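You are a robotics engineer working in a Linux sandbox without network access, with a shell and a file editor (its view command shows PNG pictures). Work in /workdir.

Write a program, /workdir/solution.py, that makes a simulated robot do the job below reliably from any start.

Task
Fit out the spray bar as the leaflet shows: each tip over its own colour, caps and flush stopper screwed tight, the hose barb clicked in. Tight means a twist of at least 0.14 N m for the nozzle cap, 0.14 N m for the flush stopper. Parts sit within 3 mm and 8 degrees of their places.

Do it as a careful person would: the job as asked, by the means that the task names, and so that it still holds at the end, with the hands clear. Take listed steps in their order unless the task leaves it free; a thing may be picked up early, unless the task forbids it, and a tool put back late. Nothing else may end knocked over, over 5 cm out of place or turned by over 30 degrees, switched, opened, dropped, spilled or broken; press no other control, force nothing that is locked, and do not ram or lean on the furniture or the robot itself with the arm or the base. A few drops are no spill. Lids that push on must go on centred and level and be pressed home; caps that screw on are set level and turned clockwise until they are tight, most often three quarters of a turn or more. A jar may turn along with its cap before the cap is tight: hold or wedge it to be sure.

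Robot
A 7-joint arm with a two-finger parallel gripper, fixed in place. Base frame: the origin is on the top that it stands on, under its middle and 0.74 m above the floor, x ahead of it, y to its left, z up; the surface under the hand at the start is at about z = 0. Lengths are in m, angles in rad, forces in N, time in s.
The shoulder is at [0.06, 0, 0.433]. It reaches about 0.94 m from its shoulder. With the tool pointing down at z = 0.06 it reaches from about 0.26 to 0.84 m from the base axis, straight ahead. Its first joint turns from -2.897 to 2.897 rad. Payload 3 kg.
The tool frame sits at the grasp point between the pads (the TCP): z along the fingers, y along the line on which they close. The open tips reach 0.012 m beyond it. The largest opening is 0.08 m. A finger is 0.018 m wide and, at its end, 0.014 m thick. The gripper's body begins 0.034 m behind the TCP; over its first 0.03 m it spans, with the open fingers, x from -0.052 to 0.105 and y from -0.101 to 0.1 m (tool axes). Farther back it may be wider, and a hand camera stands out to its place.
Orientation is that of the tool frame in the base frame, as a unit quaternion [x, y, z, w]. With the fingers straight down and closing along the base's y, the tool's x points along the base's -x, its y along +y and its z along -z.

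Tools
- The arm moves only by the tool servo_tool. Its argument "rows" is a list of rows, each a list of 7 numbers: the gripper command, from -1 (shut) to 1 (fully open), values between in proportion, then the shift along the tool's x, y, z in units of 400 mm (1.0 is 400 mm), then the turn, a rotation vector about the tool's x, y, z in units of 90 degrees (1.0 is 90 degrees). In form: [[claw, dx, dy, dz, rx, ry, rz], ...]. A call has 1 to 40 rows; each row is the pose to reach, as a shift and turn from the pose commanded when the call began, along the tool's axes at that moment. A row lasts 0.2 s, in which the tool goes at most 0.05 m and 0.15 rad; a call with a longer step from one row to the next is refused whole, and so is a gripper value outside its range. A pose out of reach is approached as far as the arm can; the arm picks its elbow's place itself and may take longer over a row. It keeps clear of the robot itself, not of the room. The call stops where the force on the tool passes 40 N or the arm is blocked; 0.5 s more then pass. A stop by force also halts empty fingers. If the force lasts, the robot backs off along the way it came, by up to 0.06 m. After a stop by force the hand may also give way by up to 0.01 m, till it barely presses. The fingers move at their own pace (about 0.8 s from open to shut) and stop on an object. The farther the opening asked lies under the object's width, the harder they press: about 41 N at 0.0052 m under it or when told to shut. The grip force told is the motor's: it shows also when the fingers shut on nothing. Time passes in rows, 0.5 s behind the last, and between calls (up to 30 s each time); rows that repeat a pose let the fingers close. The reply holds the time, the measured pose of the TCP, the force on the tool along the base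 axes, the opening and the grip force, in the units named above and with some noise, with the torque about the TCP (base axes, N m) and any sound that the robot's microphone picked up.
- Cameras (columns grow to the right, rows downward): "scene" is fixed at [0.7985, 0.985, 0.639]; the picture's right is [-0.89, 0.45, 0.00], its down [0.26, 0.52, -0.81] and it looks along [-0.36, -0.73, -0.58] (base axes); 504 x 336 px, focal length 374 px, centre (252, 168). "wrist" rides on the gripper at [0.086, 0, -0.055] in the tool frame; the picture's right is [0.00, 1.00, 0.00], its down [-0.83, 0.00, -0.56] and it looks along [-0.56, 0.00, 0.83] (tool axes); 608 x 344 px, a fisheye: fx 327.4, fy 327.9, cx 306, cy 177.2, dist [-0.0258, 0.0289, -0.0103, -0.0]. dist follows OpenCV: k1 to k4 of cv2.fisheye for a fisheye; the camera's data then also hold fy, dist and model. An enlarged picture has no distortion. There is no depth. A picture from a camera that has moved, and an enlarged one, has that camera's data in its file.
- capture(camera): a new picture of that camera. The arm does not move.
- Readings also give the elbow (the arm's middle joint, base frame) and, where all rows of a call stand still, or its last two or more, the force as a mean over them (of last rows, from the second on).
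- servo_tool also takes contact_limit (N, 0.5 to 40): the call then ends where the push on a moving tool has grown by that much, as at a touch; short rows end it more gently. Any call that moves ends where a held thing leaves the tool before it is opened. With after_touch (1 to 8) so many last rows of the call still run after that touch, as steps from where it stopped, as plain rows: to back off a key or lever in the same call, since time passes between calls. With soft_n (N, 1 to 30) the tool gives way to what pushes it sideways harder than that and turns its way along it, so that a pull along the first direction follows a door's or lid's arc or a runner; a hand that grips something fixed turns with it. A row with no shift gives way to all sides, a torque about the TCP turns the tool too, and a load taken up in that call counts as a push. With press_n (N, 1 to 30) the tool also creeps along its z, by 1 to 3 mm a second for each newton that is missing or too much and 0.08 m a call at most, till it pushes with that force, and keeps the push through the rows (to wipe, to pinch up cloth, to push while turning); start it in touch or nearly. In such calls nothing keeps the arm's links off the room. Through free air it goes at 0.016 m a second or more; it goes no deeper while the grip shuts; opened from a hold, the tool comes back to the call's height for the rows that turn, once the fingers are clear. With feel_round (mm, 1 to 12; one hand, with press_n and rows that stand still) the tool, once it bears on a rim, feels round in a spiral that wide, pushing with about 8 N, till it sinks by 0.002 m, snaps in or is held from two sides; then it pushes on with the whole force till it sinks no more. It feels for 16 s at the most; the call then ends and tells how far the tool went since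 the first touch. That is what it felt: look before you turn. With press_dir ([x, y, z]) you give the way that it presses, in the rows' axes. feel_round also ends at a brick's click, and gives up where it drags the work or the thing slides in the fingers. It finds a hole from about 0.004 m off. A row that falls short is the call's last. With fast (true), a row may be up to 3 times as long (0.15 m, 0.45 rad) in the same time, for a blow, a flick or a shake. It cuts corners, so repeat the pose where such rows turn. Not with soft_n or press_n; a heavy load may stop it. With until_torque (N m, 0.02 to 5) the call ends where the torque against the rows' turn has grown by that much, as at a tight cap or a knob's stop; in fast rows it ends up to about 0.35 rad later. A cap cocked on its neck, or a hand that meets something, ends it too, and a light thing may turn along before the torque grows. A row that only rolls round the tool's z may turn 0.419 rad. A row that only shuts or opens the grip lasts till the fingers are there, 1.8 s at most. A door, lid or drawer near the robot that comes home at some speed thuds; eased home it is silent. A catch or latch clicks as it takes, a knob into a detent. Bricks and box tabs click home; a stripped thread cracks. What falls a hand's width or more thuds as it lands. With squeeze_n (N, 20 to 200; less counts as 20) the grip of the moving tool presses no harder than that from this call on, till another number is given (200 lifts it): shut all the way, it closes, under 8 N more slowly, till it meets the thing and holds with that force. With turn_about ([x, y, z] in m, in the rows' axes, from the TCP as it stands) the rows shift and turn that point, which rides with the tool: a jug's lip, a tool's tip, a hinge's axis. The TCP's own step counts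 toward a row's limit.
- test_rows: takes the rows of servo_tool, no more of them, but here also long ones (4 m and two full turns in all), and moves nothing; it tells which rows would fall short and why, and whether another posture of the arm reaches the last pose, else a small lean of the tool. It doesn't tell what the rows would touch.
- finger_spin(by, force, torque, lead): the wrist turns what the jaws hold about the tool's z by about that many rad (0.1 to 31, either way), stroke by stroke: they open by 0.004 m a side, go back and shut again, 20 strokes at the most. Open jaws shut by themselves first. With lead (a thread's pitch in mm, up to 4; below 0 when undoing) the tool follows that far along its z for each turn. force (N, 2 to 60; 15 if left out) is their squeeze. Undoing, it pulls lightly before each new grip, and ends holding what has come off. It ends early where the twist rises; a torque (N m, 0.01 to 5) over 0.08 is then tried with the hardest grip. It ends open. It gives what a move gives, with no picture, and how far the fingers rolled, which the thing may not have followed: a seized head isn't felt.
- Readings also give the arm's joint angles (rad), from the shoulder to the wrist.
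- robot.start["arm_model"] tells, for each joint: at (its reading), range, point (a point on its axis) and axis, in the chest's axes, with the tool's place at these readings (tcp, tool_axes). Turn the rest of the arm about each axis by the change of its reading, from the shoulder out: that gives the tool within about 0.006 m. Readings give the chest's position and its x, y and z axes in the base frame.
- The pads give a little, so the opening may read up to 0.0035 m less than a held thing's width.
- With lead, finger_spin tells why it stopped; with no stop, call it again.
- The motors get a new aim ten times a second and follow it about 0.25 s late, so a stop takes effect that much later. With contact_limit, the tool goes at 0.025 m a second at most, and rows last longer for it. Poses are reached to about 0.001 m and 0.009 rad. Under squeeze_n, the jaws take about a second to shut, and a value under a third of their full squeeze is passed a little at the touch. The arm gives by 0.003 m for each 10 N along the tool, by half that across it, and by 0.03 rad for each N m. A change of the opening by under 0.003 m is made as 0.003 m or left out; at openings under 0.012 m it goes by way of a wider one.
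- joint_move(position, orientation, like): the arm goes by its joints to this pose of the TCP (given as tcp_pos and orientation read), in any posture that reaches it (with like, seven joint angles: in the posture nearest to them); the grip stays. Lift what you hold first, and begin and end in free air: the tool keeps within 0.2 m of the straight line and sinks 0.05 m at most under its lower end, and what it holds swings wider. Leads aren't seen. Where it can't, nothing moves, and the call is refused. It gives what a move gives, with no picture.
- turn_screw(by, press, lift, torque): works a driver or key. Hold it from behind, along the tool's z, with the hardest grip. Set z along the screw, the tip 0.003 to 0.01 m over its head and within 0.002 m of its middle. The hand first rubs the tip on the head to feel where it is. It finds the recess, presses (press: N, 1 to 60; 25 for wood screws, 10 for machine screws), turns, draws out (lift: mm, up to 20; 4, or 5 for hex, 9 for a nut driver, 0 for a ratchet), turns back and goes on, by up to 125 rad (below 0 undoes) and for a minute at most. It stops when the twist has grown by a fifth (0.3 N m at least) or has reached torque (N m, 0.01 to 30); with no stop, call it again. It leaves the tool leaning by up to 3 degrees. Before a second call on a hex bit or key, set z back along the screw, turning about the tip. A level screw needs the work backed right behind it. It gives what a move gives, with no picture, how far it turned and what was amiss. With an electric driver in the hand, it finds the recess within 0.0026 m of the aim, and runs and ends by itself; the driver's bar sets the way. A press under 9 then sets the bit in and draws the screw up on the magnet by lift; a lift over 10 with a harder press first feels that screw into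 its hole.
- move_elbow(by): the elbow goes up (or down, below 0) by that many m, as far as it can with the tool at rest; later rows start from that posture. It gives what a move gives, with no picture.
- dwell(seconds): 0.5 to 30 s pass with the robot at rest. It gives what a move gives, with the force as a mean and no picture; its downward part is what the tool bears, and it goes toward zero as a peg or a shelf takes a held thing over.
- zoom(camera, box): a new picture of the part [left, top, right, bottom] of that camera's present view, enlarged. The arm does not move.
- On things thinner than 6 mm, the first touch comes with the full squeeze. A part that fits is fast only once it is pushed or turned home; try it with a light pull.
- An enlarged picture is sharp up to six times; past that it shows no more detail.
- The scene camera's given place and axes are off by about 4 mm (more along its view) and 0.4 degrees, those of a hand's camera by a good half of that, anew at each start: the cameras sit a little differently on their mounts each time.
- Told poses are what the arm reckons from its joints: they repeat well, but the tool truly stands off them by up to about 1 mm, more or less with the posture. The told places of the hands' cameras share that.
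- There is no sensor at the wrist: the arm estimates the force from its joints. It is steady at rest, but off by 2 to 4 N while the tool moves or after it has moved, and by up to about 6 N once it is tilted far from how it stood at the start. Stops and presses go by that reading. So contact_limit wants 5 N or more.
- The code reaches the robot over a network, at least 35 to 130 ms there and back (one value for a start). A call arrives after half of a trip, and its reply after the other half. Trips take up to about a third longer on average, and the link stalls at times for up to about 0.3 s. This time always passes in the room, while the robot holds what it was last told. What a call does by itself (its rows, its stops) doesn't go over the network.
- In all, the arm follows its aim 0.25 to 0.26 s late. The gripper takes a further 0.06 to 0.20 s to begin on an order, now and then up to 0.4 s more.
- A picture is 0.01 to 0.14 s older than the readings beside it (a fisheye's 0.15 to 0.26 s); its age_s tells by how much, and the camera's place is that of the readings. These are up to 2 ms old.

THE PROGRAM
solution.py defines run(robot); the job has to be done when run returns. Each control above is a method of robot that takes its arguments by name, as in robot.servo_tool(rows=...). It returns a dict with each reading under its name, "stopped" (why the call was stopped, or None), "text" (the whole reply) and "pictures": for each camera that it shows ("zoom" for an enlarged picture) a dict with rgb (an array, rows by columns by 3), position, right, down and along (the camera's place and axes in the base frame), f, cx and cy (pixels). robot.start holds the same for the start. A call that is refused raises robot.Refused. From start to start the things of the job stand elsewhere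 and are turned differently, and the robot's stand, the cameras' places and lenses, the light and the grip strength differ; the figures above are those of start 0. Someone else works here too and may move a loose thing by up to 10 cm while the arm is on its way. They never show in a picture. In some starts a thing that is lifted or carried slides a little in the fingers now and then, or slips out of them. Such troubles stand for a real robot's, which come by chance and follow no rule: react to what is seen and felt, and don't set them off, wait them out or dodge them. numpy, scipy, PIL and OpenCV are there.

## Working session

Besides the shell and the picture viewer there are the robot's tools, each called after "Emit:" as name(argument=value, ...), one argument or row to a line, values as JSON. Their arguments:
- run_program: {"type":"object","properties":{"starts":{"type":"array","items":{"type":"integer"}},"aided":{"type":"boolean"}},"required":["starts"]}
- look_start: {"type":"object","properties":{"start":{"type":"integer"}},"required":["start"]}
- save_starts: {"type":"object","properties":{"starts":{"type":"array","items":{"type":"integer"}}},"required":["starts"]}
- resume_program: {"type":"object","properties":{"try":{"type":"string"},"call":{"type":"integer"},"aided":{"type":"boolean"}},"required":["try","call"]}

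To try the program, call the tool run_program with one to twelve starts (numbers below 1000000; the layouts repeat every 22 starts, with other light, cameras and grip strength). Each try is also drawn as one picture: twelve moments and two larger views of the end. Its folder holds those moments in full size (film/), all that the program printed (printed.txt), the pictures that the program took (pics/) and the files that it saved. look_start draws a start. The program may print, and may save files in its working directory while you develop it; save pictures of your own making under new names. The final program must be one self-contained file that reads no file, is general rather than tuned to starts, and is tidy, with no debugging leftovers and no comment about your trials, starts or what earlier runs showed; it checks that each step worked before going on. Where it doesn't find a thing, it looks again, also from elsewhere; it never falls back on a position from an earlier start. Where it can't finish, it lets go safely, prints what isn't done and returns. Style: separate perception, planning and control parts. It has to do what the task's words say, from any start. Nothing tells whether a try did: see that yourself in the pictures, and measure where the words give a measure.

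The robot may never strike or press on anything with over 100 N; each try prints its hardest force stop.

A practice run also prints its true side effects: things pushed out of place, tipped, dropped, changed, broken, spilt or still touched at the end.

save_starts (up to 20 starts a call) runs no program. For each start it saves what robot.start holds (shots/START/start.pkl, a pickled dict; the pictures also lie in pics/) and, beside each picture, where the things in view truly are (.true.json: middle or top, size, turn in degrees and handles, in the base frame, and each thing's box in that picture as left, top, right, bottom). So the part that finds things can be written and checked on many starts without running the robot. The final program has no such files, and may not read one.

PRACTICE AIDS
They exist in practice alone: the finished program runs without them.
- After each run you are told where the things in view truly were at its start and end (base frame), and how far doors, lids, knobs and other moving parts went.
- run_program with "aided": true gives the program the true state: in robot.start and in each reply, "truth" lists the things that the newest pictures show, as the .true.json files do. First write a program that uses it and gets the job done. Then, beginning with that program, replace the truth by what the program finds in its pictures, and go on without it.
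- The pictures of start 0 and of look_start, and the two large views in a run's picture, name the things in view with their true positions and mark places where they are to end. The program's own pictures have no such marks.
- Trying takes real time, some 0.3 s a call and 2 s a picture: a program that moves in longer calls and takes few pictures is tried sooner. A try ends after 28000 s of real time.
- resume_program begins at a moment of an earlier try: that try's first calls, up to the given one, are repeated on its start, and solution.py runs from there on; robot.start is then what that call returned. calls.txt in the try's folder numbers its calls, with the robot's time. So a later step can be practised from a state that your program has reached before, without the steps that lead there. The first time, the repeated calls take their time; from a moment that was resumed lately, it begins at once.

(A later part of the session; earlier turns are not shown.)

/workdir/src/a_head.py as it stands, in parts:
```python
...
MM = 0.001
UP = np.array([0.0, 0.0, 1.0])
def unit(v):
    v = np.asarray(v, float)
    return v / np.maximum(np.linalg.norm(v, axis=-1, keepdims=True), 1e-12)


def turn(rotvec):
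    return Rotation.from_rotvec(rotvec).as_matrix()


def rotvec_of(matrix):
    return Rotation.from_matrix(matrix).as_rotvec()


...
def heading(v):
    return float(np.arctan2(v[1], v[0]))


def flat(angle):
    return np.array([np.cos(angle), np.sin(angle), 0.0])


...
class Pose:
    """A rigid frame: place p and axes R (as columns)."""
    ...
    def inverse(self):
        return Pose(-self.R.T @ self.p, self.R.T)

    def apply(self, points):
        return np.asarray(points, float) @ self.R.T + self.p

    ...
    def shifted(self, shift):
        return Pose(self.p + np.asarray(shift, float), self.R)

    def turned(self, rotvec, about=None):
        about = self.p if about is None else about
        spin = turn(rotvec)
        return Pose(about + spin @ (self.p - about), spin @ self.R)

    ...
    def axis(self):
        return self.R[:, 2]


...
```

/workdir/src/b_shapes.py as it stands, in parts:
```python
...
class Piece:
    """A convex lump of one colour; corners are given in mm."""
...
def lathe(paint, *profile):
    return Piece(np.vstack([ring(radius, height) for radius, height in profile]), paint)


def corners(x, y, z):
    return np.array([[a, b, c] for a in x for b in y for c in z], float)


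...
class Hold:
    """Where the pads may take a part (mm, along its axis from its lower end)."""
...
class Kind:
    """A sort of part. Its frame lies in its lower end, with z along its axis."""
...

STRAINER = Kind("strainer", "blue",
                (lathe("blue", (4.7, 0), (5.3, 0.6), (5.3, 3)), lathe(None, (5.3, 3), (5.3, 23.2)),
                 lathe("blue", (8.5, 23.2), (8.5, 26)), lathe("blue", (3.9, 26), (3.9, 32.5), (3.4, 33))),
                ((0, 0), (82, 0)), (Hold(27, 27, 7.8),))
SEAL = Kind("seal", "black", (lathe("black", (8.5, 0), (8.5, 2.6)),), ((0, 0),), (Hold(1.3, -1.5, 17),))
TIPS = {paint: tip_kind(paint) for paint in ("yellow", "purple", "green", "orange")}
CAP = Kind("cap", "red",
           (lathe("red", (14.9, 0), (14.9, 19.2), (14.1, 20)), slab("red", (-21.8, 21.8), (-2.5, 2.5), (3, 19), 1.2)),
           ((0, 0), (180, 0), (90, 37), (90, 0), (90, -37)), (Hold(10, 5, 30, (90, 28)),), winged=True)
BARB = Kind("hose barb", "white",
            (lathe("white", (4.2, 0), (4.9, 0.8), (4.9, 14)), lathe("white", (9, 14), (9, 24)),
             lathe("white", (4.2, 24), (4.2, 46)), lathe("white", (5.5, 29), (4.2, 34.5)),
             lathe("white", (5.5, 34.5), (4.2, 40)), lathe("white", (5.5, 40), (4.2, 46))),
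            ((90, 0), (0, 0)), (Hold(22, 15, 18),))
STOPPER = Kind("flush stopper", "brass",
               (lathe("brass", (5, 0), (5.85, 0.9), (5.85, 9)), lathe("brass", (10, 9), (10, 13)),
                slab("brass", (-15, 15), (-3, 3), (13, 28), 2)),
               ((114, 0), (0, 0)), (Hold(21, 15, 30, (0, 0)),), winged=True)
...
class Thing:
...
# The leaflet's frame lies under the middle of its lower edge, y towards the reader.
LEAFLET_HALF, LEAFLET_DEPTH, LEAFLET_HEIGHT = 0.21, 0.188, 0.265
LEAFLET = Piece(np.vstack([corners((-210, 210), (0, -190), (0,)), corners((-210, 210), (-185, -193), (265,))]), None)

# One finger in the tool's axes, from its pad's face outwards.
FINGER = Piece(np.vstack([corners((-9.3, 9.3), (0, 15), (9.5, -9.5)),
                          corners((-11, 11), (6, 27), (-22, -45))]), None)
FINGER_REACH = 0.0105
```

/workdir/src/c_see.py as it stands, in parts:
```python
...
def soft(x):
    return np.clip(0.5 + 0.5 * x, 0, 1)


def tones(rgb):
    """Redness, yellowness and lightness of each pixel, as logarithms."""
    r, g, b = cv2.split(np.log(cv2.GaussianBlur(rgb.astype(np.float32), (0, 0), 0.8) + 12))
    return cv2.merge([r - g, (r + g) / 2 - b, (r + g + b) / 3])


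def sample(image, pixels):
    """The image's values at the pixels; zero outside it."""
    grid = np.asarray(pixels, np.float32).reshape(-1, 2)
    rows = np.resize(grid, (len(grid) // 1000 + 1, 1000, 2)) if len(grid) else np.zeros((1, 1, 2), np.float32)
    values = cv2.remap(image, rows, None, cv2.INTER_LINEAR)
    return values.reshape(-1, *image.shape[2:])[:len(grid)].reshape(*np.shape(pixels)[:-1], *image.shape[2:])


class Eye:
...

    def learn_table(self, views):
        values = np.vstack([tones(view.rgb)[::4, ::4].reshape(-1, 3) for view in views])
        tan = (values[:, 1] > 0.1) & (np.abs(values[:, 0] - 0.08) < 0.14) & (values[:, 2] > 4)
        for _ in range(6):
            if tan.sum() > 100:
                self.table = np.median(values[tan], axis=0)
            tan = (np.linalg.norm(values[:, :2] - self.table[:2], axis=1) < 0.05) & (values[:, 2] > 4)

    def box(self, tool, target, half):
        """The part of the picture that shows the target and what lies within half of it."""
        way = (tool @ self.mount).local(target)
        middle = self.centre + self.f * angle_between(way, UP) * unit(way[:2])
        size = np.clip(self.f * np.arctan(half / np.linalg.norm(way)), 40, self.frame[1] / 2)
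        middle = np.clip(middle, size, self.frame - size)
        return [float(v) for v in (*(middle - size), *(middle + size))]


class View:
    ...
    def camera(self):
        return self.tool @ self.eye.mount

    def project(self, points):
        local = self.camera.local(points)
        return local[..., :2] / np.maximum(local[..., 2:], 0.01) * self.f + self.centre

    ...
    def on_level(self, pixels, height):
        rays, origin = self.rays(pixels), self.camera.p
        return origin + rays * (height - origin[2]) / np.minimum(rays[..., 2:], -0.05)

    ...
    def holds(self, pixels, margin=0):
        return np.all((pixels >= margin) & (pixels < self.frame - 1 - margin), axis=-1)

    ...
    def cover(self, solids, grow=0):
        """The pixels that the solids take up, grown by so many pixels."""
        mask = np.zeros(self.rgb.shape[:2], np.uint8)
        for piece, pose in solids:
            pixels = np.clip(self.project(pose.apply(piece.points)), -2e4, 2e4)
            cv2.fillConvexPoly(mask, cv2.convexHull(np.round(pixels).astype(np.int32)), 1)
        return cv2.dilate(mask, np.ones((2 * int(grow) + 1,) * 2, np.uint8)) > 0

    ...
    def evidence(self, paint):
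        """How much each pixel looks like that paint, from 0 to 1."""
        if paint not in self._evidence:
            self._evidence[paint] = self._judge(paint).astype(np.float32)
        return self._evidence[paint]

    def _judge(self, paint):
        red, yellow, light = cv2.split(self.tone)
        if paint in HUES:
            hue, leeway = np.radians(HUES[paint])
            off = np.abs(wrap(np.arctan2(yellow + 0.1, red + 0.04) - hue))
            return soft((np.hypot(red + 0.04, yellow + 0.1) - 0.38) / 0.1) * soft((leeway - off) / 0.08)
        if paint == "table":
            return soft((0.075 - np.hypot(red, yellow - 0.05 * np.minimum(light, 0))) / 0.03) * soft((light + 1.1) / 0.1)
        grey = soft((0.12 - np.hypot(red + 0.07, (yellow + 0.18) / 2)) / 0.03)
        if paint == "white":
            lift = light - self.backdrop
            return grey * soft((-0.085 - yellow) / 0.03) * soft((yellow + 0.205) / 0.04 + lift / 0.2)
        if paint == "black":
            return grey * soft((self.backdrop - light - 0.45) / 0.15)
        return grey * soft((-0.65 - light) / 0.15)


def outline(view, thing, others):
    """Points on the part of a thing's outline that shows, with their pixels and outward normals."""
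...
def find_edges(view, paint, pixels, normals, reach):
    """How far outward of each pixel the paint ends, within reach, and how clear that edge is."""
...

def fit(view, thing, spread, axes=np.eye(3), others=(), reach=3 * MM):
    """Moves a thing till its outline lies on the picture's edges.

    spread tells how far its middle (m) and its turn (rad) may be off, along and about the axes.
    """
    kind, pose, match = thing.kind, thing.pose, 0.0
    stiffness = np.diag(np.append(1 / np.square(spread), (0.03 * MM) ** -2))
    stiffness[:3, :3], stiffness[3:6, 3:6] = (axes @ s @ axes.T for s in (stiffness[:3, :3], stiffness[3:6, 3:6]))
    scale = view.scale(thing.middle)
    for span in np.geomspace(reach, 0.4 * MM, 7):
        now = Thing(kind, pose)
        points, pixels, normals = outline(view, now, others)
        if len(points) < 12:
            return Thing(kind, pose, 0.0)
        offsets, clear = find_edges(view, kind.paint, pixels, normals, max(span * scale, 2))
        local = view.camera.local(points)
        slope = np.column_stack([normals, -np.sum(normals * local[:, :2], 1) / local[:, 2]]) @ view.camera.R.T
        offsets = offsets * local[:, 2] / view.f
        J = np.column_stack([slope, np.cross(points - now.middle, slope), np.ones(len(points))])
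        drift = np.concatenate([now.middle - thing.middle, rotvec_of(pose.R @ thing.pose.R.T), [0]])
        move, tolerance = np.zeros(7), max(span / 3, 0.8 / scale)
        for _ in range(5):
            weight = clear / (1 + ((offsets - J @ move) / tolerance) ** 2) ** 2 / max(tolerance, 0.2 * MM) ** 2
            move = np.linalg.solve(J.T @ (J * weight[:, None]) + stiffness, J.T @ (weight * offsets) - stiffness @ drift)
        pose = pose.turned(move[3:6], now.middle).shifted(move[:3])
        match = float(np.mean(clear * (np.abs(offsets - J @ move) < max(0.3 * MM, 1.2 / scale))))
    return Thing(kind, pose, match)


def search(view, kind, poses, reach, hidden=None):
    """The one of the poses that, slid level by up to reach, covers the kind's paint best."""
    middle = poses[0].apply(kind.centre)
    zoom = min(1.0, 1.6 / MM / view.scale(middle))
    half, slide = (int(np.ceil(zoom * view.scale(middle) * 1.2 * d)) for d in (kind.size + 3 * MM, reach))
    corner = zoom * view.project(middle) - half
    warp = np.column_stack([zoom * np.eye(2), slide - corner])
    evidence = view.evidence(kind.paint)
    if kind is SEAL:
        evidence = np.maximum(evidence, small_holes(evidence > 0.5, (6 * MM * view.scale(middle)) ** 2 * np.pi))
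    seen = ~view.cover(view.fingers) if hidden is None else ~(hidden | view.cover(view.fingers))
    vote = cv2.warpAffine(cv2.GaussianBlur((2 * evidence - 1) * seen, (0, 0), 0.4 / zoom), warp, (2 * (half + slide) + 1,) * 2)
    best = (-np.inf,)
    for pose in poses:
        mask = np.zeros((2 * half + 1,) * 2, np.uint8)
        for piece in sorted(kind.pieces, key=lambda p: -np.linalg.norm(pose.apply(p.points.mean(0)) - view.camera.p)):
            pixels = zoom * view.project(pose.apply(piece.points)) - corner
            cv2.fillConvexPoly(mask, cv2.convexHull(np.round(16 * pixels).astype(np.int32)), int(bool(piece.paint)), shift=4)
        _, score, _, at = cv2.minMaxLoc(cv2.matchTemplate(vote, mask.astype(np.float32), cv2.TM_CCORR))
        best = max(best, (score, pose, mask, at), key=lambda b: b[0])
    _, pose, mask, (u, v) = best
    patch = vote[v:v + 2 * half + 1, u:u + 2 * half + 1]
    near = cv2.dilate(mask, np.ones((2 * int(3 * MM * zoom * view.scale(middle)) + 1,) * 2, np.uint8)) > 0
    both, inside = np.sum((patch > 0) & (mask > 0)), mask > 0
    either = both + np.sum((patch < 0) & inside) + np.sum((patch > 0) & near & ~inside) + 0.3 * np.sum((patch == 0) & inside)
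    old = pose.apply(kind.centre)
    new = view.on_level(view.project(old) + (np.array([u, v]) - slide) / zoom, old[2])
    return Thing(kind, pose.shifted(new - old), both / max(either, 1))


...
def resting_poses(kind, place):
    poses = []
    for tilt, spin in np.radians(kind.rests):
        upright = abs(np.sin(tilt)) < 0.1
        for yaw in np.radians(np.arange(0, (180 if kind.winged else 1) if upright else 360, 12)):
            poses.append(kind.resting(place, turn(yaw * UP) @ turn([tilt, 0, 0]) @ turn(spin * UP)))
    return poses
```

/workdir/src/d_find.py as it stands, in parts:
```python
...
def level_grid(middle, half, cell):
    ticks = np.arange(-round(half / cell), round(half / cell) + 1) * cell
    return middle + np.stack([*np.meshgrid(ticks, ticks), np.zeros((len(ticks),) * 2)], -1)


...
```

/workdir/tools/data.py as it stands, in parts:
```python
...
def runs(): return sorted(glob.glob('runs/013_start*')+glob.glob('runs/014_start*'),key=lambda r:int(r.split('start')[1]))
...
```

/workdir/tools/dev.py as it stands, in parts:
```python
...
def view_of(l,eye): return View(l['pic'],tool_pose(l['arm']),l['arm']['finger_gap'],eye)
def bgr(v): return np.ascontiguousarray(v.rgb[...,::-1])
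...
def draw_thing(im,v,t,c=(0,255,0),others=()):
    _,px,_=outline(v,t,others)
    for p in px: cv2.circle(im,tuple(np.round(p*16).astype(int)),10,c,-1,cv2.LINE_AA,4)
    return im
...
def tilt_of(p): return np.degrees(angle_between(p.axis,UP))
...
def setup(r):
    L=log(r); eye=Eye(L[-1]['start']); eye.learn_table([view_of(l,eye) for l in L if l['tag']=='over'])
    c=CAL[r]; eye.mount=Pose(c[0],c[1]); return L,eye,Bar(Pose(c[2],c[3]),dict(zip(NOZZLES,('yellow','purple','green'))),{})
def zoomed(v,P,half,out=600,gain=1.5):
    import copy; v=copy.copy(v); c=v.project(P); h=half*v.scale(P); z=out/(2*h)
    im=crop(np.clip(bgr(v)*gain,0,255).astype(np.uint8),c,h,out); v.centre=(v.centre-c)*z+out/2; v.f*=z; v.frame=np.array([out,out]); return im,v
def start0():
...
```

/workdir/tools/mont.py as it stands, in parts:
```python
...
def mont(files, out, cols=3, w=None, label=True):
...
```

View /tmp/m.png

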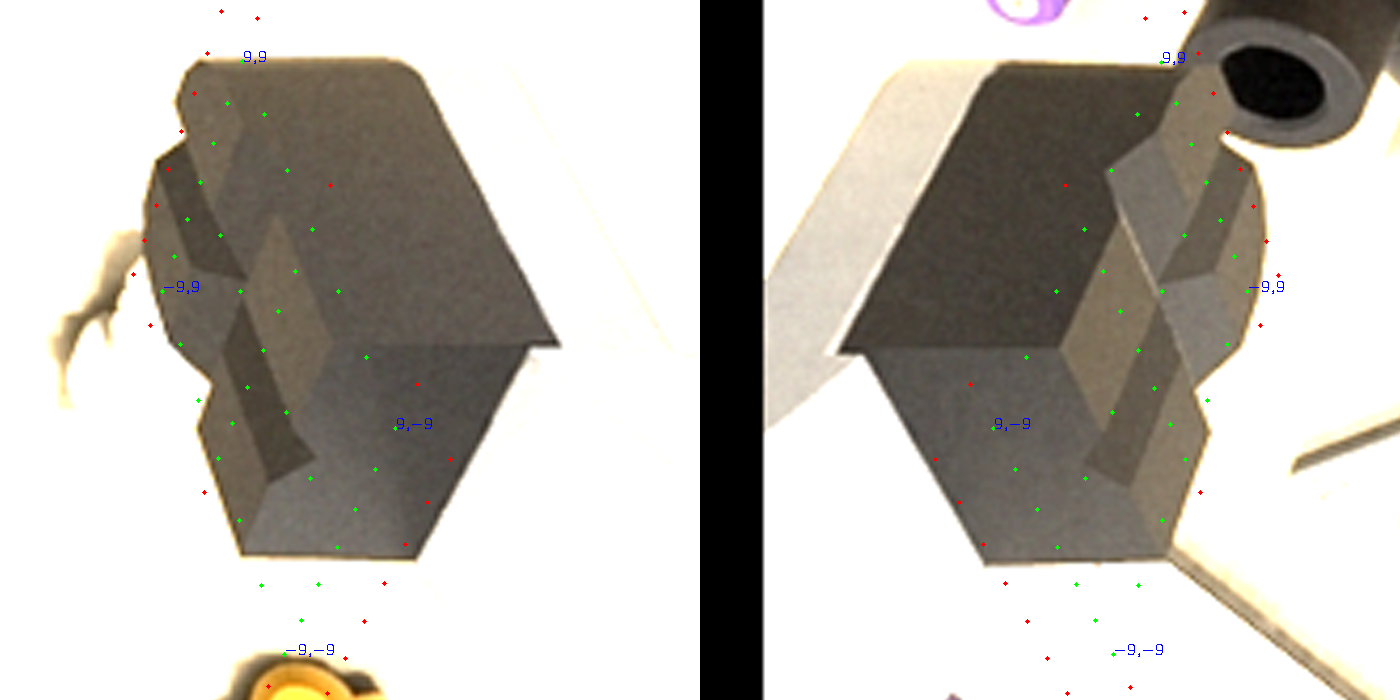

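```bash
cd /workdir && export PYTHONPATH=$PYTHONPATH:. && python3 - <<'E'
s=open('src/b_shapes.py').read()
a=s.index("# One finger")
s=s[:a]+'''# One finger in the tool's axes, from its pad's face outwards.
FINGER = Piece(np.vstack([corners((-9.2, 9.2), (0, 14), (10, -5)), corners((-6.5, 6.5), (0, 13.5), (12.5,)),
                          corners((-10.5, 10.5), (3, 26.5), (-24, -40))]), None)
'''
open('src/b_shapes.py','w').write(s)
s=open('src/c_see.py').read()
a=s.index("def fit("); b=s.index("def search(")
s=s[:a]+'''def edge_terms(view, thing, others, span):
    """For each outline point: how it follows the thing's motion, how far off its edge is, and how clear."""
    points, pixels, normals = outline(view, thing, others)
    if len(points) < 12:
        return np.zeros((1, 7)), np.zeros(1), np.zeros(1), np.ones(1)
    scale = view.scale(thing.middle)
    offsets, clear = find_edges(view, thing.kind.paint, pixels, normals, max(span * scale, 2))
    local = view.camera.local(points)
    slope = np.column_stack([normals, -np.sum(normals * local[:, :2], 1) / local[:, 2]]) @ view.camera.R.T
    J = np.column_stack([slope, np.cross(points - thing.middle, slope), np.ones(len(points))])
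    return J, offsets * local[:, 2] / view.f, clear, np.full(len(points), 1 / scale)


def fit(views, thing, spread, axes=np.eye(3), others=(), reach=3 * MM):
    """Moves a thing till its outline lies on the pictures' edges.

    spread tells how far its middle (m) and its turn (rad) may be off, along and about the axes.
    """
    kind, pose, match = thing.kind, thing.pose, 0.0
    stiffness = np.diag(np.append(1 / np.square(spread), (0.03 * MM) ** -2))
    stiffness[:3, :3], stiffness[3:6, 3:6] = (axes @ s @ axes.T for s in (stiffness[:3, :3], stiffness[3:6, 3:6]))
    for span in np.geomspace(reach, 0.4 * MM, 7):
        now = Thing(kind, pose)
        terms = [edge_terms(view, now, others, span) for view in views]
        J, offsets, clear, pixel = (np.concatenate(column) for column in zip(*terms))
        drift = np.concatenate([now.middle - thing.middle, rotvec_of(pose.R @ thing.pose.R.T), [0]])
        move, tolerance = np.zeros(7), np.maximum(max(span / 3, 0.25 * MM), 0.8 * pixel)
        for _ in range(5):
            weight = clear / (1 + ((offsets - J @ move) / tolerance) ** 2) ** 2 / tolerance ** 2
            move = np.linalg.solve(J.T @ (J * weight[:, None]) + stiffness, J.T @ (weight * offsets) - stiffness @ drift)
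        pose = pose.turned(move[3:6], now.middle).shifted(move[:3])
        match = float(np.mean(clear * (np.abs(offsets - J @ move) < np.maximum(0.4 * MM, 1.2 * pixel))))
    return Thing(kind, pose, match)


'''+s[b:]
open('src/c_see.py','w').write(s)
E
cat > /tmp/a.py <<'E'
exec(open('tools/dev.py').read())
L,eye,bar,res=start0(); ims=[]
from tools.layouts import things
for tag,k,P in(('barb',BARB,(0.380,0.376,0)),('stopper',STOPPER,(0.473,0.451,0)),('strainer',STRAINER,(0.48,0.233,0)),('cap',CAP,(0.246,0.192,0))):
    V=[view_of(l,eye) for l in L if l['tag']==tag]
    P=V[0].on_level(V[0].frame/2,0.01)*[1,1,0]
    s=search(V[0],k,[p for p in resting_poses(k,P) if tag!='cap' or p.axis[2]>0.9],0.015); f=fit(V,s,[0.005,0.005,0.003,0.1,0.1,0.2])
    print(tag,len(V),s.match,f.match,f.middle,f.floor,tilt_of(f.pose),np.degrees(heading(f.pose.axis)),np.degrees(heading(f.pose.R[:,0])))
    for v in V[:3] if tag in('barb','stopper') else V[:2 if tag=='strainer' else 1]:
        im,w=zoomed(v,f.middle,0.026,520,1.0); ims.append(draw_thing(im,w,f))
mont(ims,'/tmp/m.png',3)
E
rm /tmp/m.png; python3 /tmp/a.py
```

```text
barb 4 0.8409986859395532 0.4762071371078491 [0.3806 0.3731 0.0095] 0.0003447315118319805 88.86813098740024 -170.16745920337132 -80.03883247463276
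stopper 4 0.905448717948718 0.783047080039978 [0.4733 0.4511 0.0097] 0.0009521306868440528 113.79171939764448 40.949244051551105 131.05837757365177
strainer 2 0.7843137254901961 0.767595648765564 [0.6949 0.3699 0.0158] -0.0010198842645264992 3.810272014469729 120.73071049524782 0.6280561837547618
cap 3 0.9677134011499336 0.6554455161094666 [0.2463 0.1923 0.0113] 0.0010502140374874054 0.8797748701964688 -147.2074369751631 60.357115081744354
```

View /tmp/m.png

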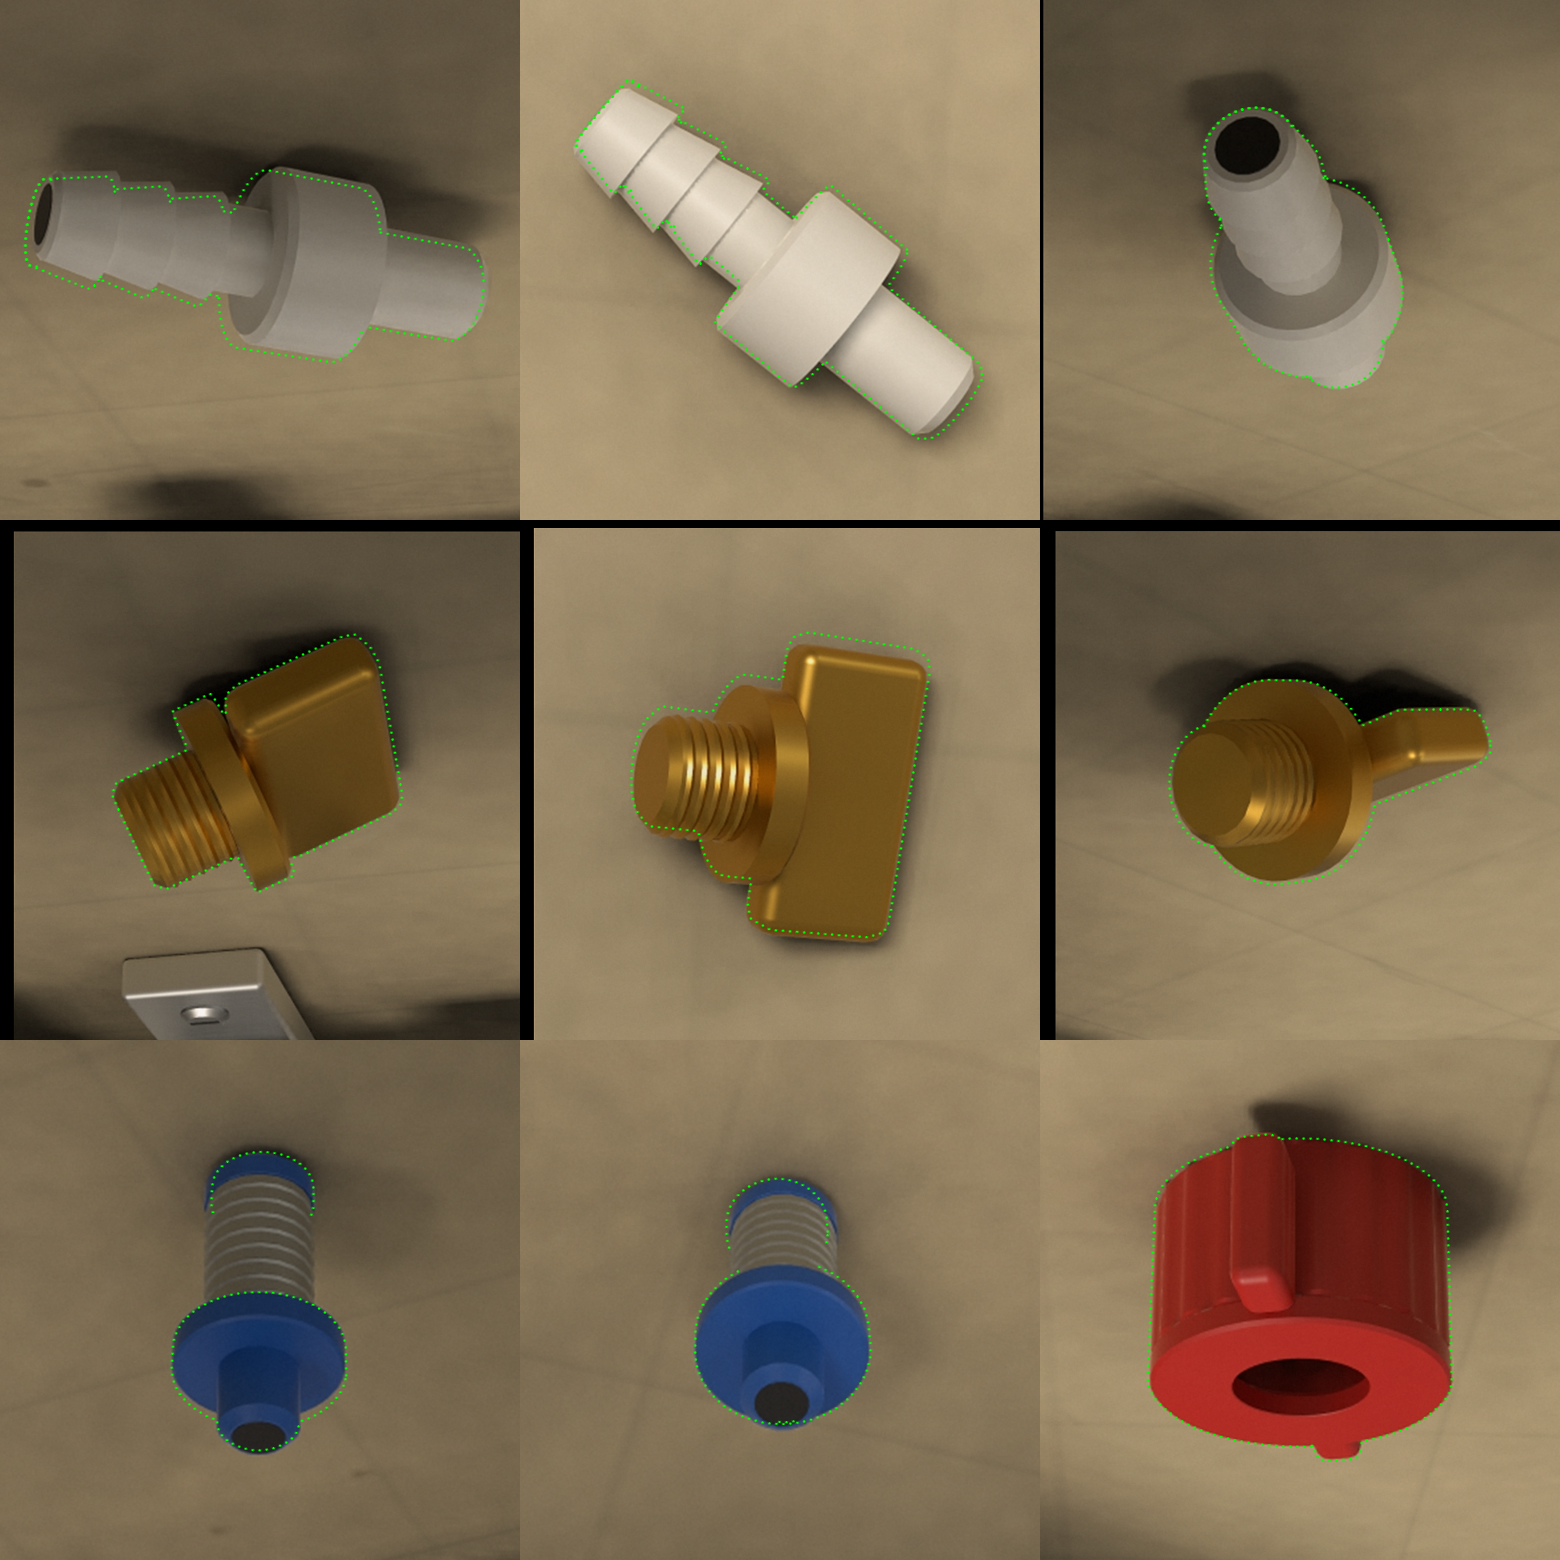

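```bash
cd /workdir && export PYTHONPATH=$PYTHONPATH:. && cat > /tmp/a.py <<'E'
exec(open('tools/dev.py').read())
from dataclasses import replace
L,eye,bar,res=start0(); L8=pickle.load(open('runs/008_start0/log.pkl','rb'))
def barb(d):
    g=d.get; b0=g('b0'); st=(46-b0)/3
    return replace(BARB,pieces=(lathe('white',(g('sr')-g('sc'),0),(g('sr'),g('sc')),(g('sr'),g('c0'))),lathe('white',(9-g('cc'),g('c0')),(9,g('c0')+g('cc')),(9,g('c1')-g('cd')),(9-g('cd'),g('c1'))),
      lathe('white',(g('hr'),g('c1')),(g('hr'),b0)))+tuple(lathe('white',(g('br'),b0+i*st),(g('hr') if i<2 else g('er'),b0+(i+1)*st)) for i in range(3)))
def strainer(d):
    g=d.get
    return replace(STRAINER,pieces=(lathe("blue",(g('fr')-g('fc'),0),(g('fr'),g('fc')),(g('fr'),g('f1'))),lathe(None,(g('mr'),g('f1')),(g('mr'),g('g0'))),lathe("blue",(8.5,g('g0')),(8.5,g('g1'))),lathe("blue",(g('sr'),g('g1')),(g('sr'),33-g('sc')),(g('sr')-g('sd'),33))))
def run(make,d,V,poses):
    def cost(d,upd=False):
        k=make(d); c=0
        for i,v in enumerate(V):
            f=fit([v],Thing(k,poses[i]),[0.003]*3+[0.03]*3,reach=0.8*MM)
            J,o,cl,_=edge_terms(v,f,(),0.7*MM); c+=np.sum(cl*np.minimum(np.abs(o)/MM,0.4))/cl.sum()
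            if upd: poses[i]=f.pose
        return c/len(V)
    cost(d,True); best=cost(d); print(best)
    for step in(0.4,0.2,0.1):
        for k in d:
            for sg in(1,-1):
                while True:
                    e=dict(d); e[k]=round(e[k]+sg*step,2)
                    if e[k]<0.05: break
                    s=cost(e)
                    if s<best-3e-4: best,d=s,e
                    else: break
        cost(d,True); best=cost(d); print(best,d,flush=True)
V=[view_of(l,eye) for l in L if l['tag']=='barb']
s=search(V[0],BARB,resting_poses(BARB,[0.38,0.375,0]),0.015); f=fit(V,s,[0.005,0.005,0.003,0.1,0.1,0.2])
P=[fit([v],f,[0.003]*3+[0.03]*3).pose for v in V]
run(barb,dict(sr=4.85,sc=1,c0=14,c1=24,cc=0.6,cd=0.8,hr=4.3,b0=29,br=5.4,er=4.2),V,P)
V=[view_of(l,eye) for l in L if l['tag']=='strainer']
P=[fit([v],Thing(STRAINER,Pose(np.array([0.6945,0.3705,0]),np.eye(3))),[0.003]*3+[0.01]*3).pose for v in V]
for l in L8[:2]:
    v=view_of(l,eye); V.append(v); P.append(fit([v],Thing(STRAINER,Pose(v.tool.p-[0,0,0.0385],np.eye(3))),[0.003]*3+[0.01]*3).pose)
run(strainer,dict(fr=5.5,fc=0.6,f1=3,mr=5.4,g0=23.2,g1=26,sr=3.9,sc=0.8,sd=0.6),V,P)
E
timeout 570 python3 /tmp/a.py
```

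```text
0.09306747222021938
0.09115019527075702 {'sr': 4.85, 'sc': 1, 'c0': 13.6, 'c1': 24, 'cc': 0.6, 'cd': 0.8, 'hr': 4.3, 'b0': 29, 'br': 5.4, 'er': 4.2}
0.08321477072065397 {'sr': 5.05, 'sc': 1, 'c0': 13.6, 'c1': 24, 'cc': 0.6, 'cd': 0.8, 'hr': 4.3, 'b0': 29, 'br': 5.4, 'er': 4.2}
0.07891115686676925 {'sr': 5.05, 'sc': 1.1, 'c0': 13.7, 'c1': 24.1, 'cc': 0.5, 'cd': 0.9, 'hr': 4.3, 'b0': 29, 'br': 5.4, 'er': 4.2}
0.07710800012190032
0.05911855274820881 {'fr': 5.5, 'fc': 0.2, 'f1': 3, 'mr': 7.0, 'g0': 23.2, 'g1': 26, 'sr': 3.9, 'sc': 0.8, 'sd': 1.4}
0.04643162858253595 {'fr': 5.7, 'fc': 0.4, 'f1': 3, 'mr': 7.0, 'g0': 23.2, 'g1': 26, 'sr': 3.9, 'sc': 1.6, 'sd': 1.4}
0.04656026927336788 {'fr': 5.7, 'fc': 0.4, 'f1': 3, 'mr': 7.1, 'g0': 23.2, 'g1': 26, 'sr': 3.9, 'sc': 1.6, 'sd': 1.4}
```

```bash
cd /workdir && export PYTHONPATH=$PYTHONPATH:. && python3 - <<'E'
s=open('src/b_shapes.py').read()
a=s.index("STRAINER = Kind"); b=s.index("SEAL = Kind")
s=s[:a]+'''STRAINER = Kind("strainer", "blue",
                (lathe("blue", (5.2, 0), (5.6, 0.4), (5.6, 3)), lathe(None, (5.5, 3), (5.5, 23.2)),
                 lathe("blue", (8.5, 23.2), (8.5, 26)), lathe("blue", (3.9, 26), (3.9, 31.5), (2.6, 33))),
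                ((0, 0), (82, 0)), (Hold(27, 27, 7.8),))
'''+s[b:]
a=s.index("BARB = Kind"); b=s.index("STOPPER = Kind")
s=s[:a]+'''BARB = Kind("hose barb", "white",
            (lathe("white", (4, 0), (5, 1), (5, 14)), lathe("white", (8.5, 13.8), (9, 14.3), (9, 23.2), (8.1, 24)),
             lathe("white", (4.3, 24), (4.3, 29)),
             *(lathe("white", (5.4, z), (4.25, z + 17 / 3)) for z in 29 + 17 / 3 * np.arange(3))),
            ((90, 0), (0, 0)), (Hold(22, 15, 18),))
'''+s[b:]
open('src/b_shapes.py','w').write(s)
E
cat > /tmp/a.py <<'E'
exec(open('tools/dev.py').read())
ims=[]
for r in runs()[::3]:
    L,eye,bar=setup(r); t=[t for t in L[-1]['truth'] if 'leaf' in t['name']][0]
    R=turn((np.radians(t['yaw'])-np.pi)*UP); pose=Pose(np.array([*t['centre'][:2],0])+R@[0,0.0965,0],R)
    vals=[]
    for l in L:
        if l['tag'] in('over','survey'):
            v=view_of(l,eye); x=np.linspace(-0.2,0.2,41)
            ins=v.project(pose.apply(np.c_[x,0*x-0.003,0*x+0.005])); out=v.project(pose.apply(np.c_[x,0*x+0.012,0*x]))
            ok=v.holds(ins,3)&v.holds(out,3)
            if ok.sum()>8: vals.append(np.r_[np.median(sample(v.tone,ins[ok]),0),np.median(sample(v.tone,out[ok]),0)])
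    print(r[-2:],t['size'],np.round(vals,2).tolist())
    for l in (L[0],[l for l in L if l['tag']=='survey'][1]):
        v=view_of(l,eye); im=bgr(v); P=v.project(pose.apply(np.array([[-.21,0,0],[.21,0,0],[.21,-.187,.265],[-.21,-.187,.265]])))
        cv2.polylines(im,[np.round(P).astype(np.int32)],True,(0,0,255),1); ims.append(im)
mont(ims[:6],'/tmp/m.png',3,500)
E
rm /tmp/m.png; python3 /tmp/a.py
```

```text
44 [0.42, 0.193, 0.265] [[-0.03999999910593033, -0.14000000059604645, 0.2800000011920929, 0.009999999776482582, 0.009999999776482582, -0.07999999821186066], [-0.03999999910593033, -0.14000000059604645, 0.14000000059604645, 0.009999999776482582, 0.019999999552965164, -0.18000000715255737], [-0.03999999910593033, -0.14000000059604645, 0.1899999976158142, 0.009999999776482582, 0.019999999552965164, -0.15000000596046448], [-0.029999999329447746, -0.14000000059604645, 0.20000000298023224, 0.009999999776482582, 0.019999999552965164, -0.10000000149011612]]
47 [0.42, 0.193, 0.265] [[-0.03999999910593033, -0.14000000059604645, 0.15000000596046448, 0.009999999776482582, 0.009999999776482582, -0.14000000059604645], [-0.03999999910593033, -0.14000000059604645, 0.12999999523162842, 0.009999999776482582, 0.009999999776482582, -0.15000000596046448], [-0.03999999910593033, -0.14000000059604645, 0.029999999329447746, 0.0, 0.009999999776482582, -0.25999999046325684], [-0.03999999910593033, -0.14000000059604645, 0.10999999940395355, 0.009999999776482582, 0.009999999776482582, -0.23000000417232513]]Traceback (most recent call last):
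  File "/tmp/a.py", line 4, in <module>
    L,eye,bar=setup(r); t=[t for t in L[-1]['truth'] if 'leaf' in t['name']][0]
                          ~~~~~~~~~~~~~~~~~~~~~~~~~~~~~~~~~~~~~~~~~~~~~~~~~~^^^
IndexError: list index out of range
```

View /tmp/m.png

```text
The path /tmp/m.png does not exist. Please provide a valid path.
```

```bash
cd /workdir && export PYTHONPATH=$PYTHONPATH:. && python3 - <<'E'
s=open('src/c_see.py').read()
s=s.replace('''        grey = soft(''','''        if paint == "paper":
            return soft((0.05 - np.hypot(red + 0.04, yellow + 0.14)) / 0.02) * soft((light + 0.4) / 0.1)
        grey = soft(''')
open('src/c_see.py','w').write(s)
s=open('src/b_shapes.py').read()
a=s.index("LEAFLET_HALF"); b=s.index("# One finger")
s=s[:a]+'''LEAFLET_WIDTH, LEAFLET_SLOPE = 0.42, np.array([0, -0.187, 0.265])
LEAFLET = Piece(np.vstack([corners((-212, 212), (2, -195), (0,)), corners((-212, 212), (-185, -195), (267,))]), None)

'''+s[b:]
open('src/b_shapes.py','w').write(s)
E
cat >> src/d_find.py <<'E'


def find_leaflet(views, bar):
    """The leaflet stands on the table and faces the bar. Finds the pose that covers its paper best."""
    def probes(border):
        across, up = np.meshgrid(np.linspace(-1, 1, 9), np.linspace(0, 1, 5))
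        half, side = LEAFLET_WIDTH / 2, np.array([1.0, 0, 0])
        lower = np.linspace(-half + border, half - border, 16)[:, None] * side
        flank = np.linspace(0.1, 0.9, 8)[:, None] * LEAFLET_SLOPE
        inner = [lower + border * unit(LEAFLET_SLOPE)] + [flank + s * (half - border) * side for s in (-1, 1)]
        outer = [lower + [0, border, 0]] + [flank + s * (half + border) * side for s in (-1, 1)]
        return np.vstack(inner + outer), np.repeat([1.0, -1.0], 32)

    def best_of(places, angles, border):
        points, signs = probes(border)
        scores = np.zeros((len(angles), len(places)))
        for view in views:
            vote = (view.evidence("paper") - view.evidence("table")) * ~view.cover(view.fingers)
            vote = cv2.GaussianBlur(vote, (0, 0), 0.3 * border * view.scale(bar.pose.p))
            for score, angle in zip(scores, angles):
                score += sample(vote, view.project(places[:, None] + points @ turn(angle * UP).T)) @ signs
        a, p = np.unravel_index(np.argmax(scores), scores.shape)
        return scores[a, p], places[p], angles[a]

    places = level_grid(bar.pose.p, 0.45, 0.02).reshape(-1, 3)
    facing = [(places[(bar.pose.p - places) @ flat(angle + np.pi / 2) > 0.05], [angle]) for angle in np.radians(np.arange(0, 360, 8))]
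    score, place, angle = max((best_of(*choice, 0.025) for choice in facing), key=lambda found: found[0])
    for step in (6 * MM, 2 * MM):
        score, place, angle = best_of(level_grid(place, 4 * step, step).reshape(-1, 3), angle + 3 * step * np.arange(-4, 5), 3 * MM + step)
    return Pose(place, turn(angle * UP)) if score > 20 else None
E
cat > /tmp/a.py <<'E'
exec(open('tools/dev.py').read())
ims=[];out={}
for r in runs():
    L,eye,bar=setup(r); t=[t for t in L[-1]['truth'] if 'leaf' in t['name']]
    V=[view_of(l,eye) for l in L if l['tag'] in('over','survey')]
    t0=time.time(); a=find_leaflet(V[:2],bar); t1=time.time(); p=find_leaflet(V,bar); out[r]=(p.p,p.R)
    s='%s %.1fs %s %.1f | over only %s'%(r[-2:],t1-t0,bar.pose.local(p.p),np.degrees(heading((bar.pose.inverse()@p).R[:,0])),a and np.round([*p.local(a.p)[:2]*1000,np.degrees(heading((p.inverse()@a).R[:,0]))],1))
    if t:
        t=t[0]; R=turn((np.radians(t['yaw'])-np.pi)*UP); T=Pose(np.array([*t['centre'][:2],0])+R@[0,0.0965,0],R); s+=' truth %s %.1f'%(np.round(T.local(p.p)[:2]*1000,1),np.degrees(heading((T.inverse()@p).R[:,0])))
    print(s)
pickle.dump(out,open('tools/leaf.pkl','wb'))
E
timeout 570 python3 /tmp/a.py
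```

```text
44 0.4s [ 0.0745 -0.1826  0.    ] -3.4 | over only [-1.5  1.3  0.8] truth [0.2 1.5] -0.3Traceback (most recent call last):
  File "/tmp/a.py", line 6, in <module>
    t0=time.time(); a=find_leaflet(V[:2],bar); t1=time.time(); p=find_leaflet(V,bar); out[r]=(p.p,p.R)
                                                                                              ^^^
AttributeError: 'NoneType' object has no attribute 'p'
```

```bash
cd /workdir && export PYTHONPATH=$PYTHONPATH:. && cat > /tmp/a.py <<'E'
exec(open('tools/dev.py').read())
ims=[]
for r in runs()[1:3]:
    L,eye,bar=setup(r)
    V=[view_of(l,eye) for l in L if l['tag'] in('over','survey')][:4]
    ims+=[bgr(v) for v in V]+[(np.dstack([v.evidence('white'),v.evidence('table'),v.evidence('paper')])*255).astype(np.uint8) for v in V]
mont(ims,'/tmp/m.png',4,330)
E
rm -f /tmp/m.png; python3 /tmp/a.py
```

```text
(no output)
```

View /tmp/m.png

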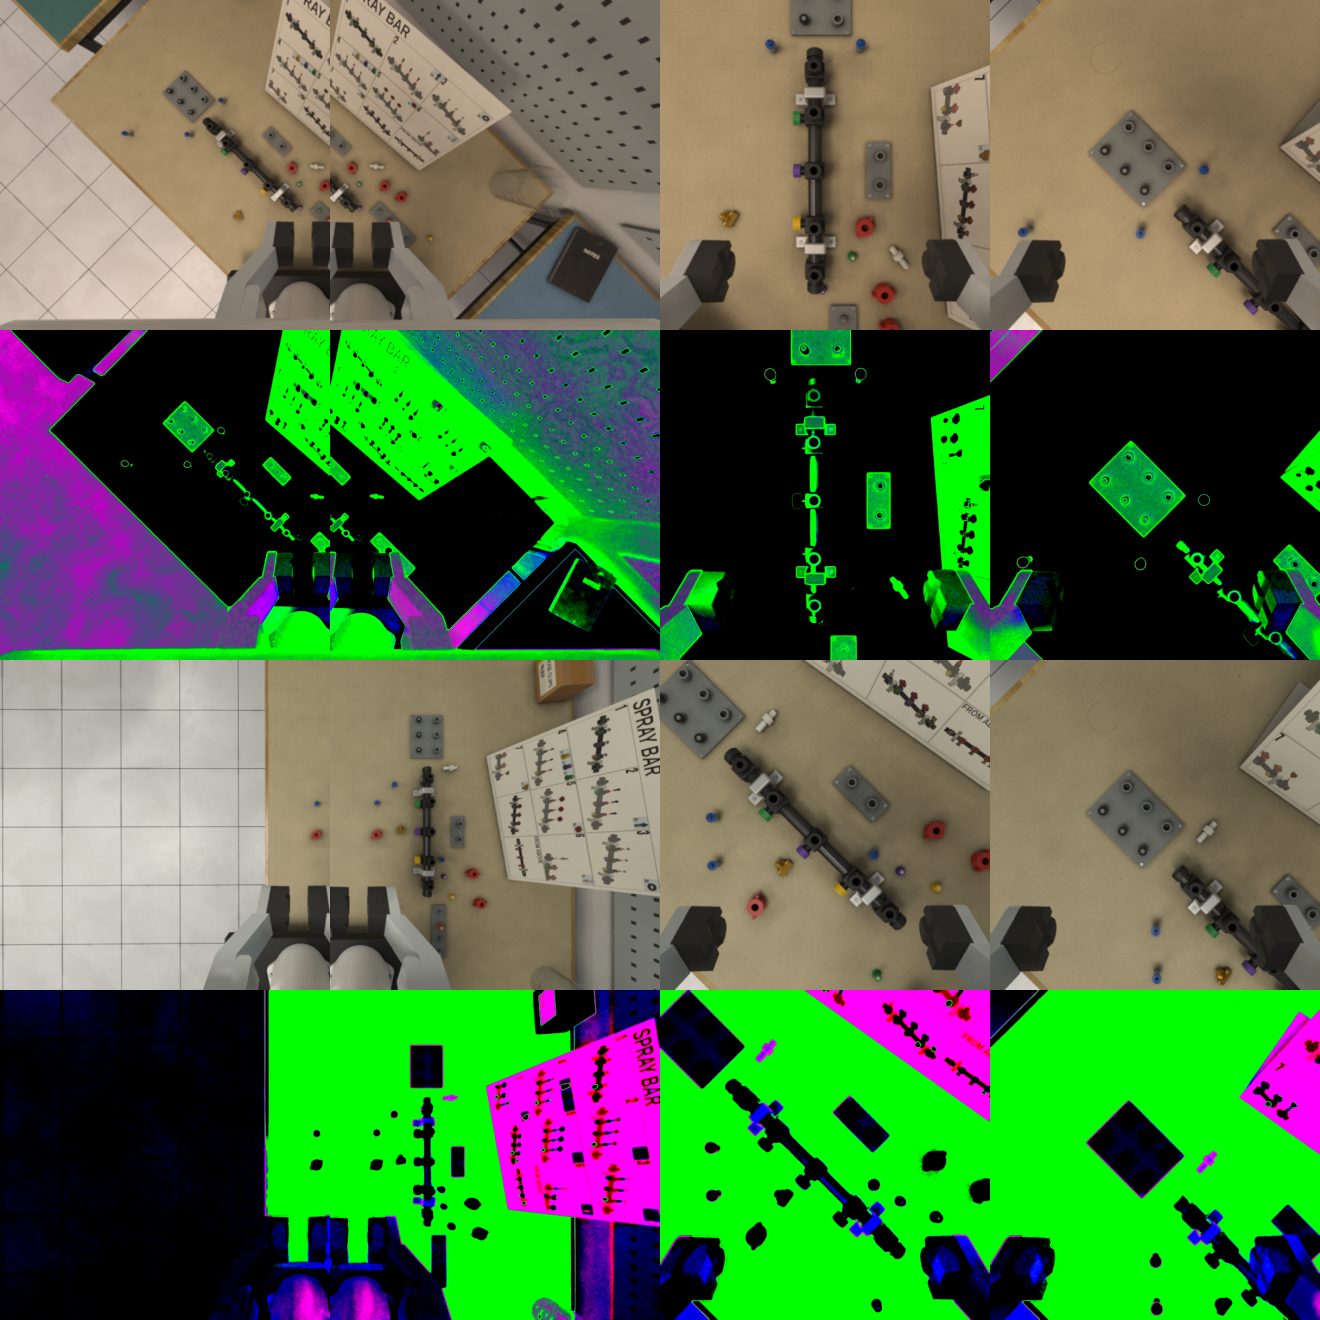

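```bash
cd /workdir && export PYTHONPATH=$PYTHONPATH:. && python3 - <<'E'
s=open('src/c_see.py').read()
a=s.index("    def learn_table"); b=s.index("    def box(")
s=s[:a]+'''    def learn_table(self, views):
        """Of the colours that fill much of the pictures, the table's is the yellowest."""
        values = np.vstack([tones(view.rgb)[::4, ::4].reshape(-1, 3) for view in views])
        values = values[values[:, 2] > 3.9]
        tries = values[::len(values) // 400 + 1]
        alike = np.linalg.norm(values[None, :, :2] - tries[:, None, :2], axis=2) < 0.035
        shares = alike.mean(axis=1)
        chosen = alike[np.argmax(np.where(shares >= min(0.06, shares.max()), tries[:, 1], -np.inf))]
        for _ in range(4):
            self.table = np.median(values[chosen], axis=0)
            chosen = np.linalg.norm(values[:, :2] - self.table[:2], axis=1) < 0.045

'''+s[b:]
open('src/c_see.py','w').write(s)
E
cat > /tmp/a.py <<'E'
exec(open('tools/dev.py').read())
ims=[];out={}
for r in runs():
    L,eye,bar=setup(r); t=[t for t in L[-1]['truth'] if 'leaf' in t['name']]
    V=[view_of(l,eye) for l in L if l['tag'] in('over','survey')]; tb=eye.table.copy(); eye.learn_table(V[2:3])
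    t0=time.time(); a=find_leaflet(V[:2],bar); t1=time.time(); p=find_leaflet(V,bar); out[r]=(p.p,p.R)
    s='%s %s %s %s %.1f | over only %s'%(r[-2:],np.round(tb,2),np.round(eye.table-tb,2),bar.pose.local(p.p)[:2],np.degrees(heading((bar.pose.inverse()@p).R[:,0])),a and np.round([*p.local(a.p)[:2]*1000,np.degrees(heading((p.inverse()@a).R[:,0]))],1))
    if t:
        t=t[0]; R=turn((np.radians(t['yaw'])-np.pi)*UP); T=Pose(np.array([*t['centre'][:2],0])+R@[0,0.0965,0],R); s+=' truth %s %.1f'%(np.round(T.local(p.p)[:2]*1000,1),np.degrees(heading((T.inverse()@p).R[:,0])))
    print(s)
pickle.dump(out,open('tools/leaf.pkl','wb'))
E
timeout 570 python3 /tmp/a.py
```

```text
44 [0.05 0.25 5.  ] [ 0.    0.   -0.01] [ 0.0716 -0.1826] -3.4 | over only [1.3 1.5 0.8] truth [-2.7  1.4] -0.3
45 [0.15 0.36 4.87] [-0.   -0.    0.04] [-0.0575 -0.225 ] 4.5 | over only [-2.8  0.2 -0.3] truth [-0.1 -0.5] 0.4
46 [0.08 0.29 4.88] [ 0.   -0.   -0.02] [ 0.0499 -0.248 ] 10.0 | over only [0.3 2.  0.3] truth [ 3.1 -1.2] 0.1
47 [0.05 0.19 4.87] [-0.   -0.    0.04] [-0.0897 -0.2161] -3.1 | over only [ 0.   0.  -0.3] truth [-4.2  0.3] 0.1
48 [0.07 0.2  4.89] [-0.   -0.    0.03] [ 0.0267 -0.2503] -1.2 | over only [1.4 1.4 0. ] truth [0.6 0.1] -0.2
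49 [0.07 0.22 5.04] [ 0.    0.   -0.05] [-0.005  -0.2376] -1.4 | over only [-1.5  1.4  0.3] truth [-1.   0.9] 0.4
50 [0.11 0.26 4.94] [ 0.   -0.    0.09] [ 0.1415 -0.2319] -9.2 | over only [-24.4   0.3   0.4]
51 [0.04 0.21 5.  ] [-0.   -0.01 -0.2 ] [ 0.0641 -0.242 ] -12.5 | over only [ 0.  0. -0.] truth [-0.6 -0.1] 0.4
52 [0.1  0.23 4.83] [-0.   -0.    0.04] [-0.0524 -0.222 ] 7.6 | over only [ 0.   0.  -0.1] truth [-0.4 -0.5] -0.4
53 [0.03 0.18 5.01] [-0.   -0.    0.18] [ 0.01  -0.232] 7.3 | over only [0. 0. 0.] truth [-0.7 -0.8] 0.3
54 [0.05 0.19 5.  ] [-0.   -0.01  0.08] [ 0.083  -0.1939] 10.2 | over only [ 0.  0. -0.] truth [-0.1 -1.9] 0.3
55 [0.04 0.18 4.96] [ 0.   -0.   -0.05] [-0.0104 -0.252 ] -0.8 | over only [10.   0.1  0.7] truth [-4.2 -2.6] 0.3
56 [0.06 0.22 4.89] [-0.   -0.01  0.08] [ 0.14   -0.2136] -2.0 | over only [ 1.3  4.3 -0.7] truth [ 3.1 -2.1] 0.0
57 [0.04 0.16 4.92] [ 0.   -0.   -0.11] [ 0.0961 -0.234 ] 0.4 | over only [ 2.   2.  -0.3]
58 [0.06 0.17 4.88] [ 0.    0.   -0.02] [-0.048 -0.215] 1.3 | over only [-2.8  0.1  0.3] truth [-1.2 -0.9] -0.7
59 [0.1  0.25 4.93] [ 0.   -0.    0.01] [ 0.0151 -0.157 ] -0.6 | over only [0. 0. 0.] truth [15.7 -2.5] 0.6
60 [0.09 0.25 4.95] [-0.   -0.   -0.11] [-0.1047 -0.2291] -8.1 | over only [ 2.8  0.4 -0.8] truth [6.  1.9] 0.9
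61 [0.05 0.21 4.84] [-0.  -0.   0.1] [ 0.007  -0.2475] 1.9 | over only [ 0.   0.  -0.3] truth [-1.4 -2.5] -0.0
62 [0.07 0.2  4.88] [-0.   -0.   -0.04] [ 0.006 -0.238] -6.3 | over only [0. 0. 0.] truth [ 1.  -0.8] -0.3
63 [0.03 0.18 5.  ] [ 0.    0.   -0.09] [ 0.043  -0.2403] 5.9 | over only [-2.8  0.3  0. ] truth [-0.8  0.9] -0.2
64 [0.05 0.19 5.02] [-0.   -0.   -0.02] [ 0.0127 -0.1966] -0.1 | over only [-1.4  1.4  0. ] truth [1.7 0.2] -0.1
65 [0.11 0.27 4.93] [-0.   -0.    0.08] [ 0.0239 -0.2277] -3.3 | over only [0.  0.  0.3] truth [ 1.4 -1.3] 0.7
```

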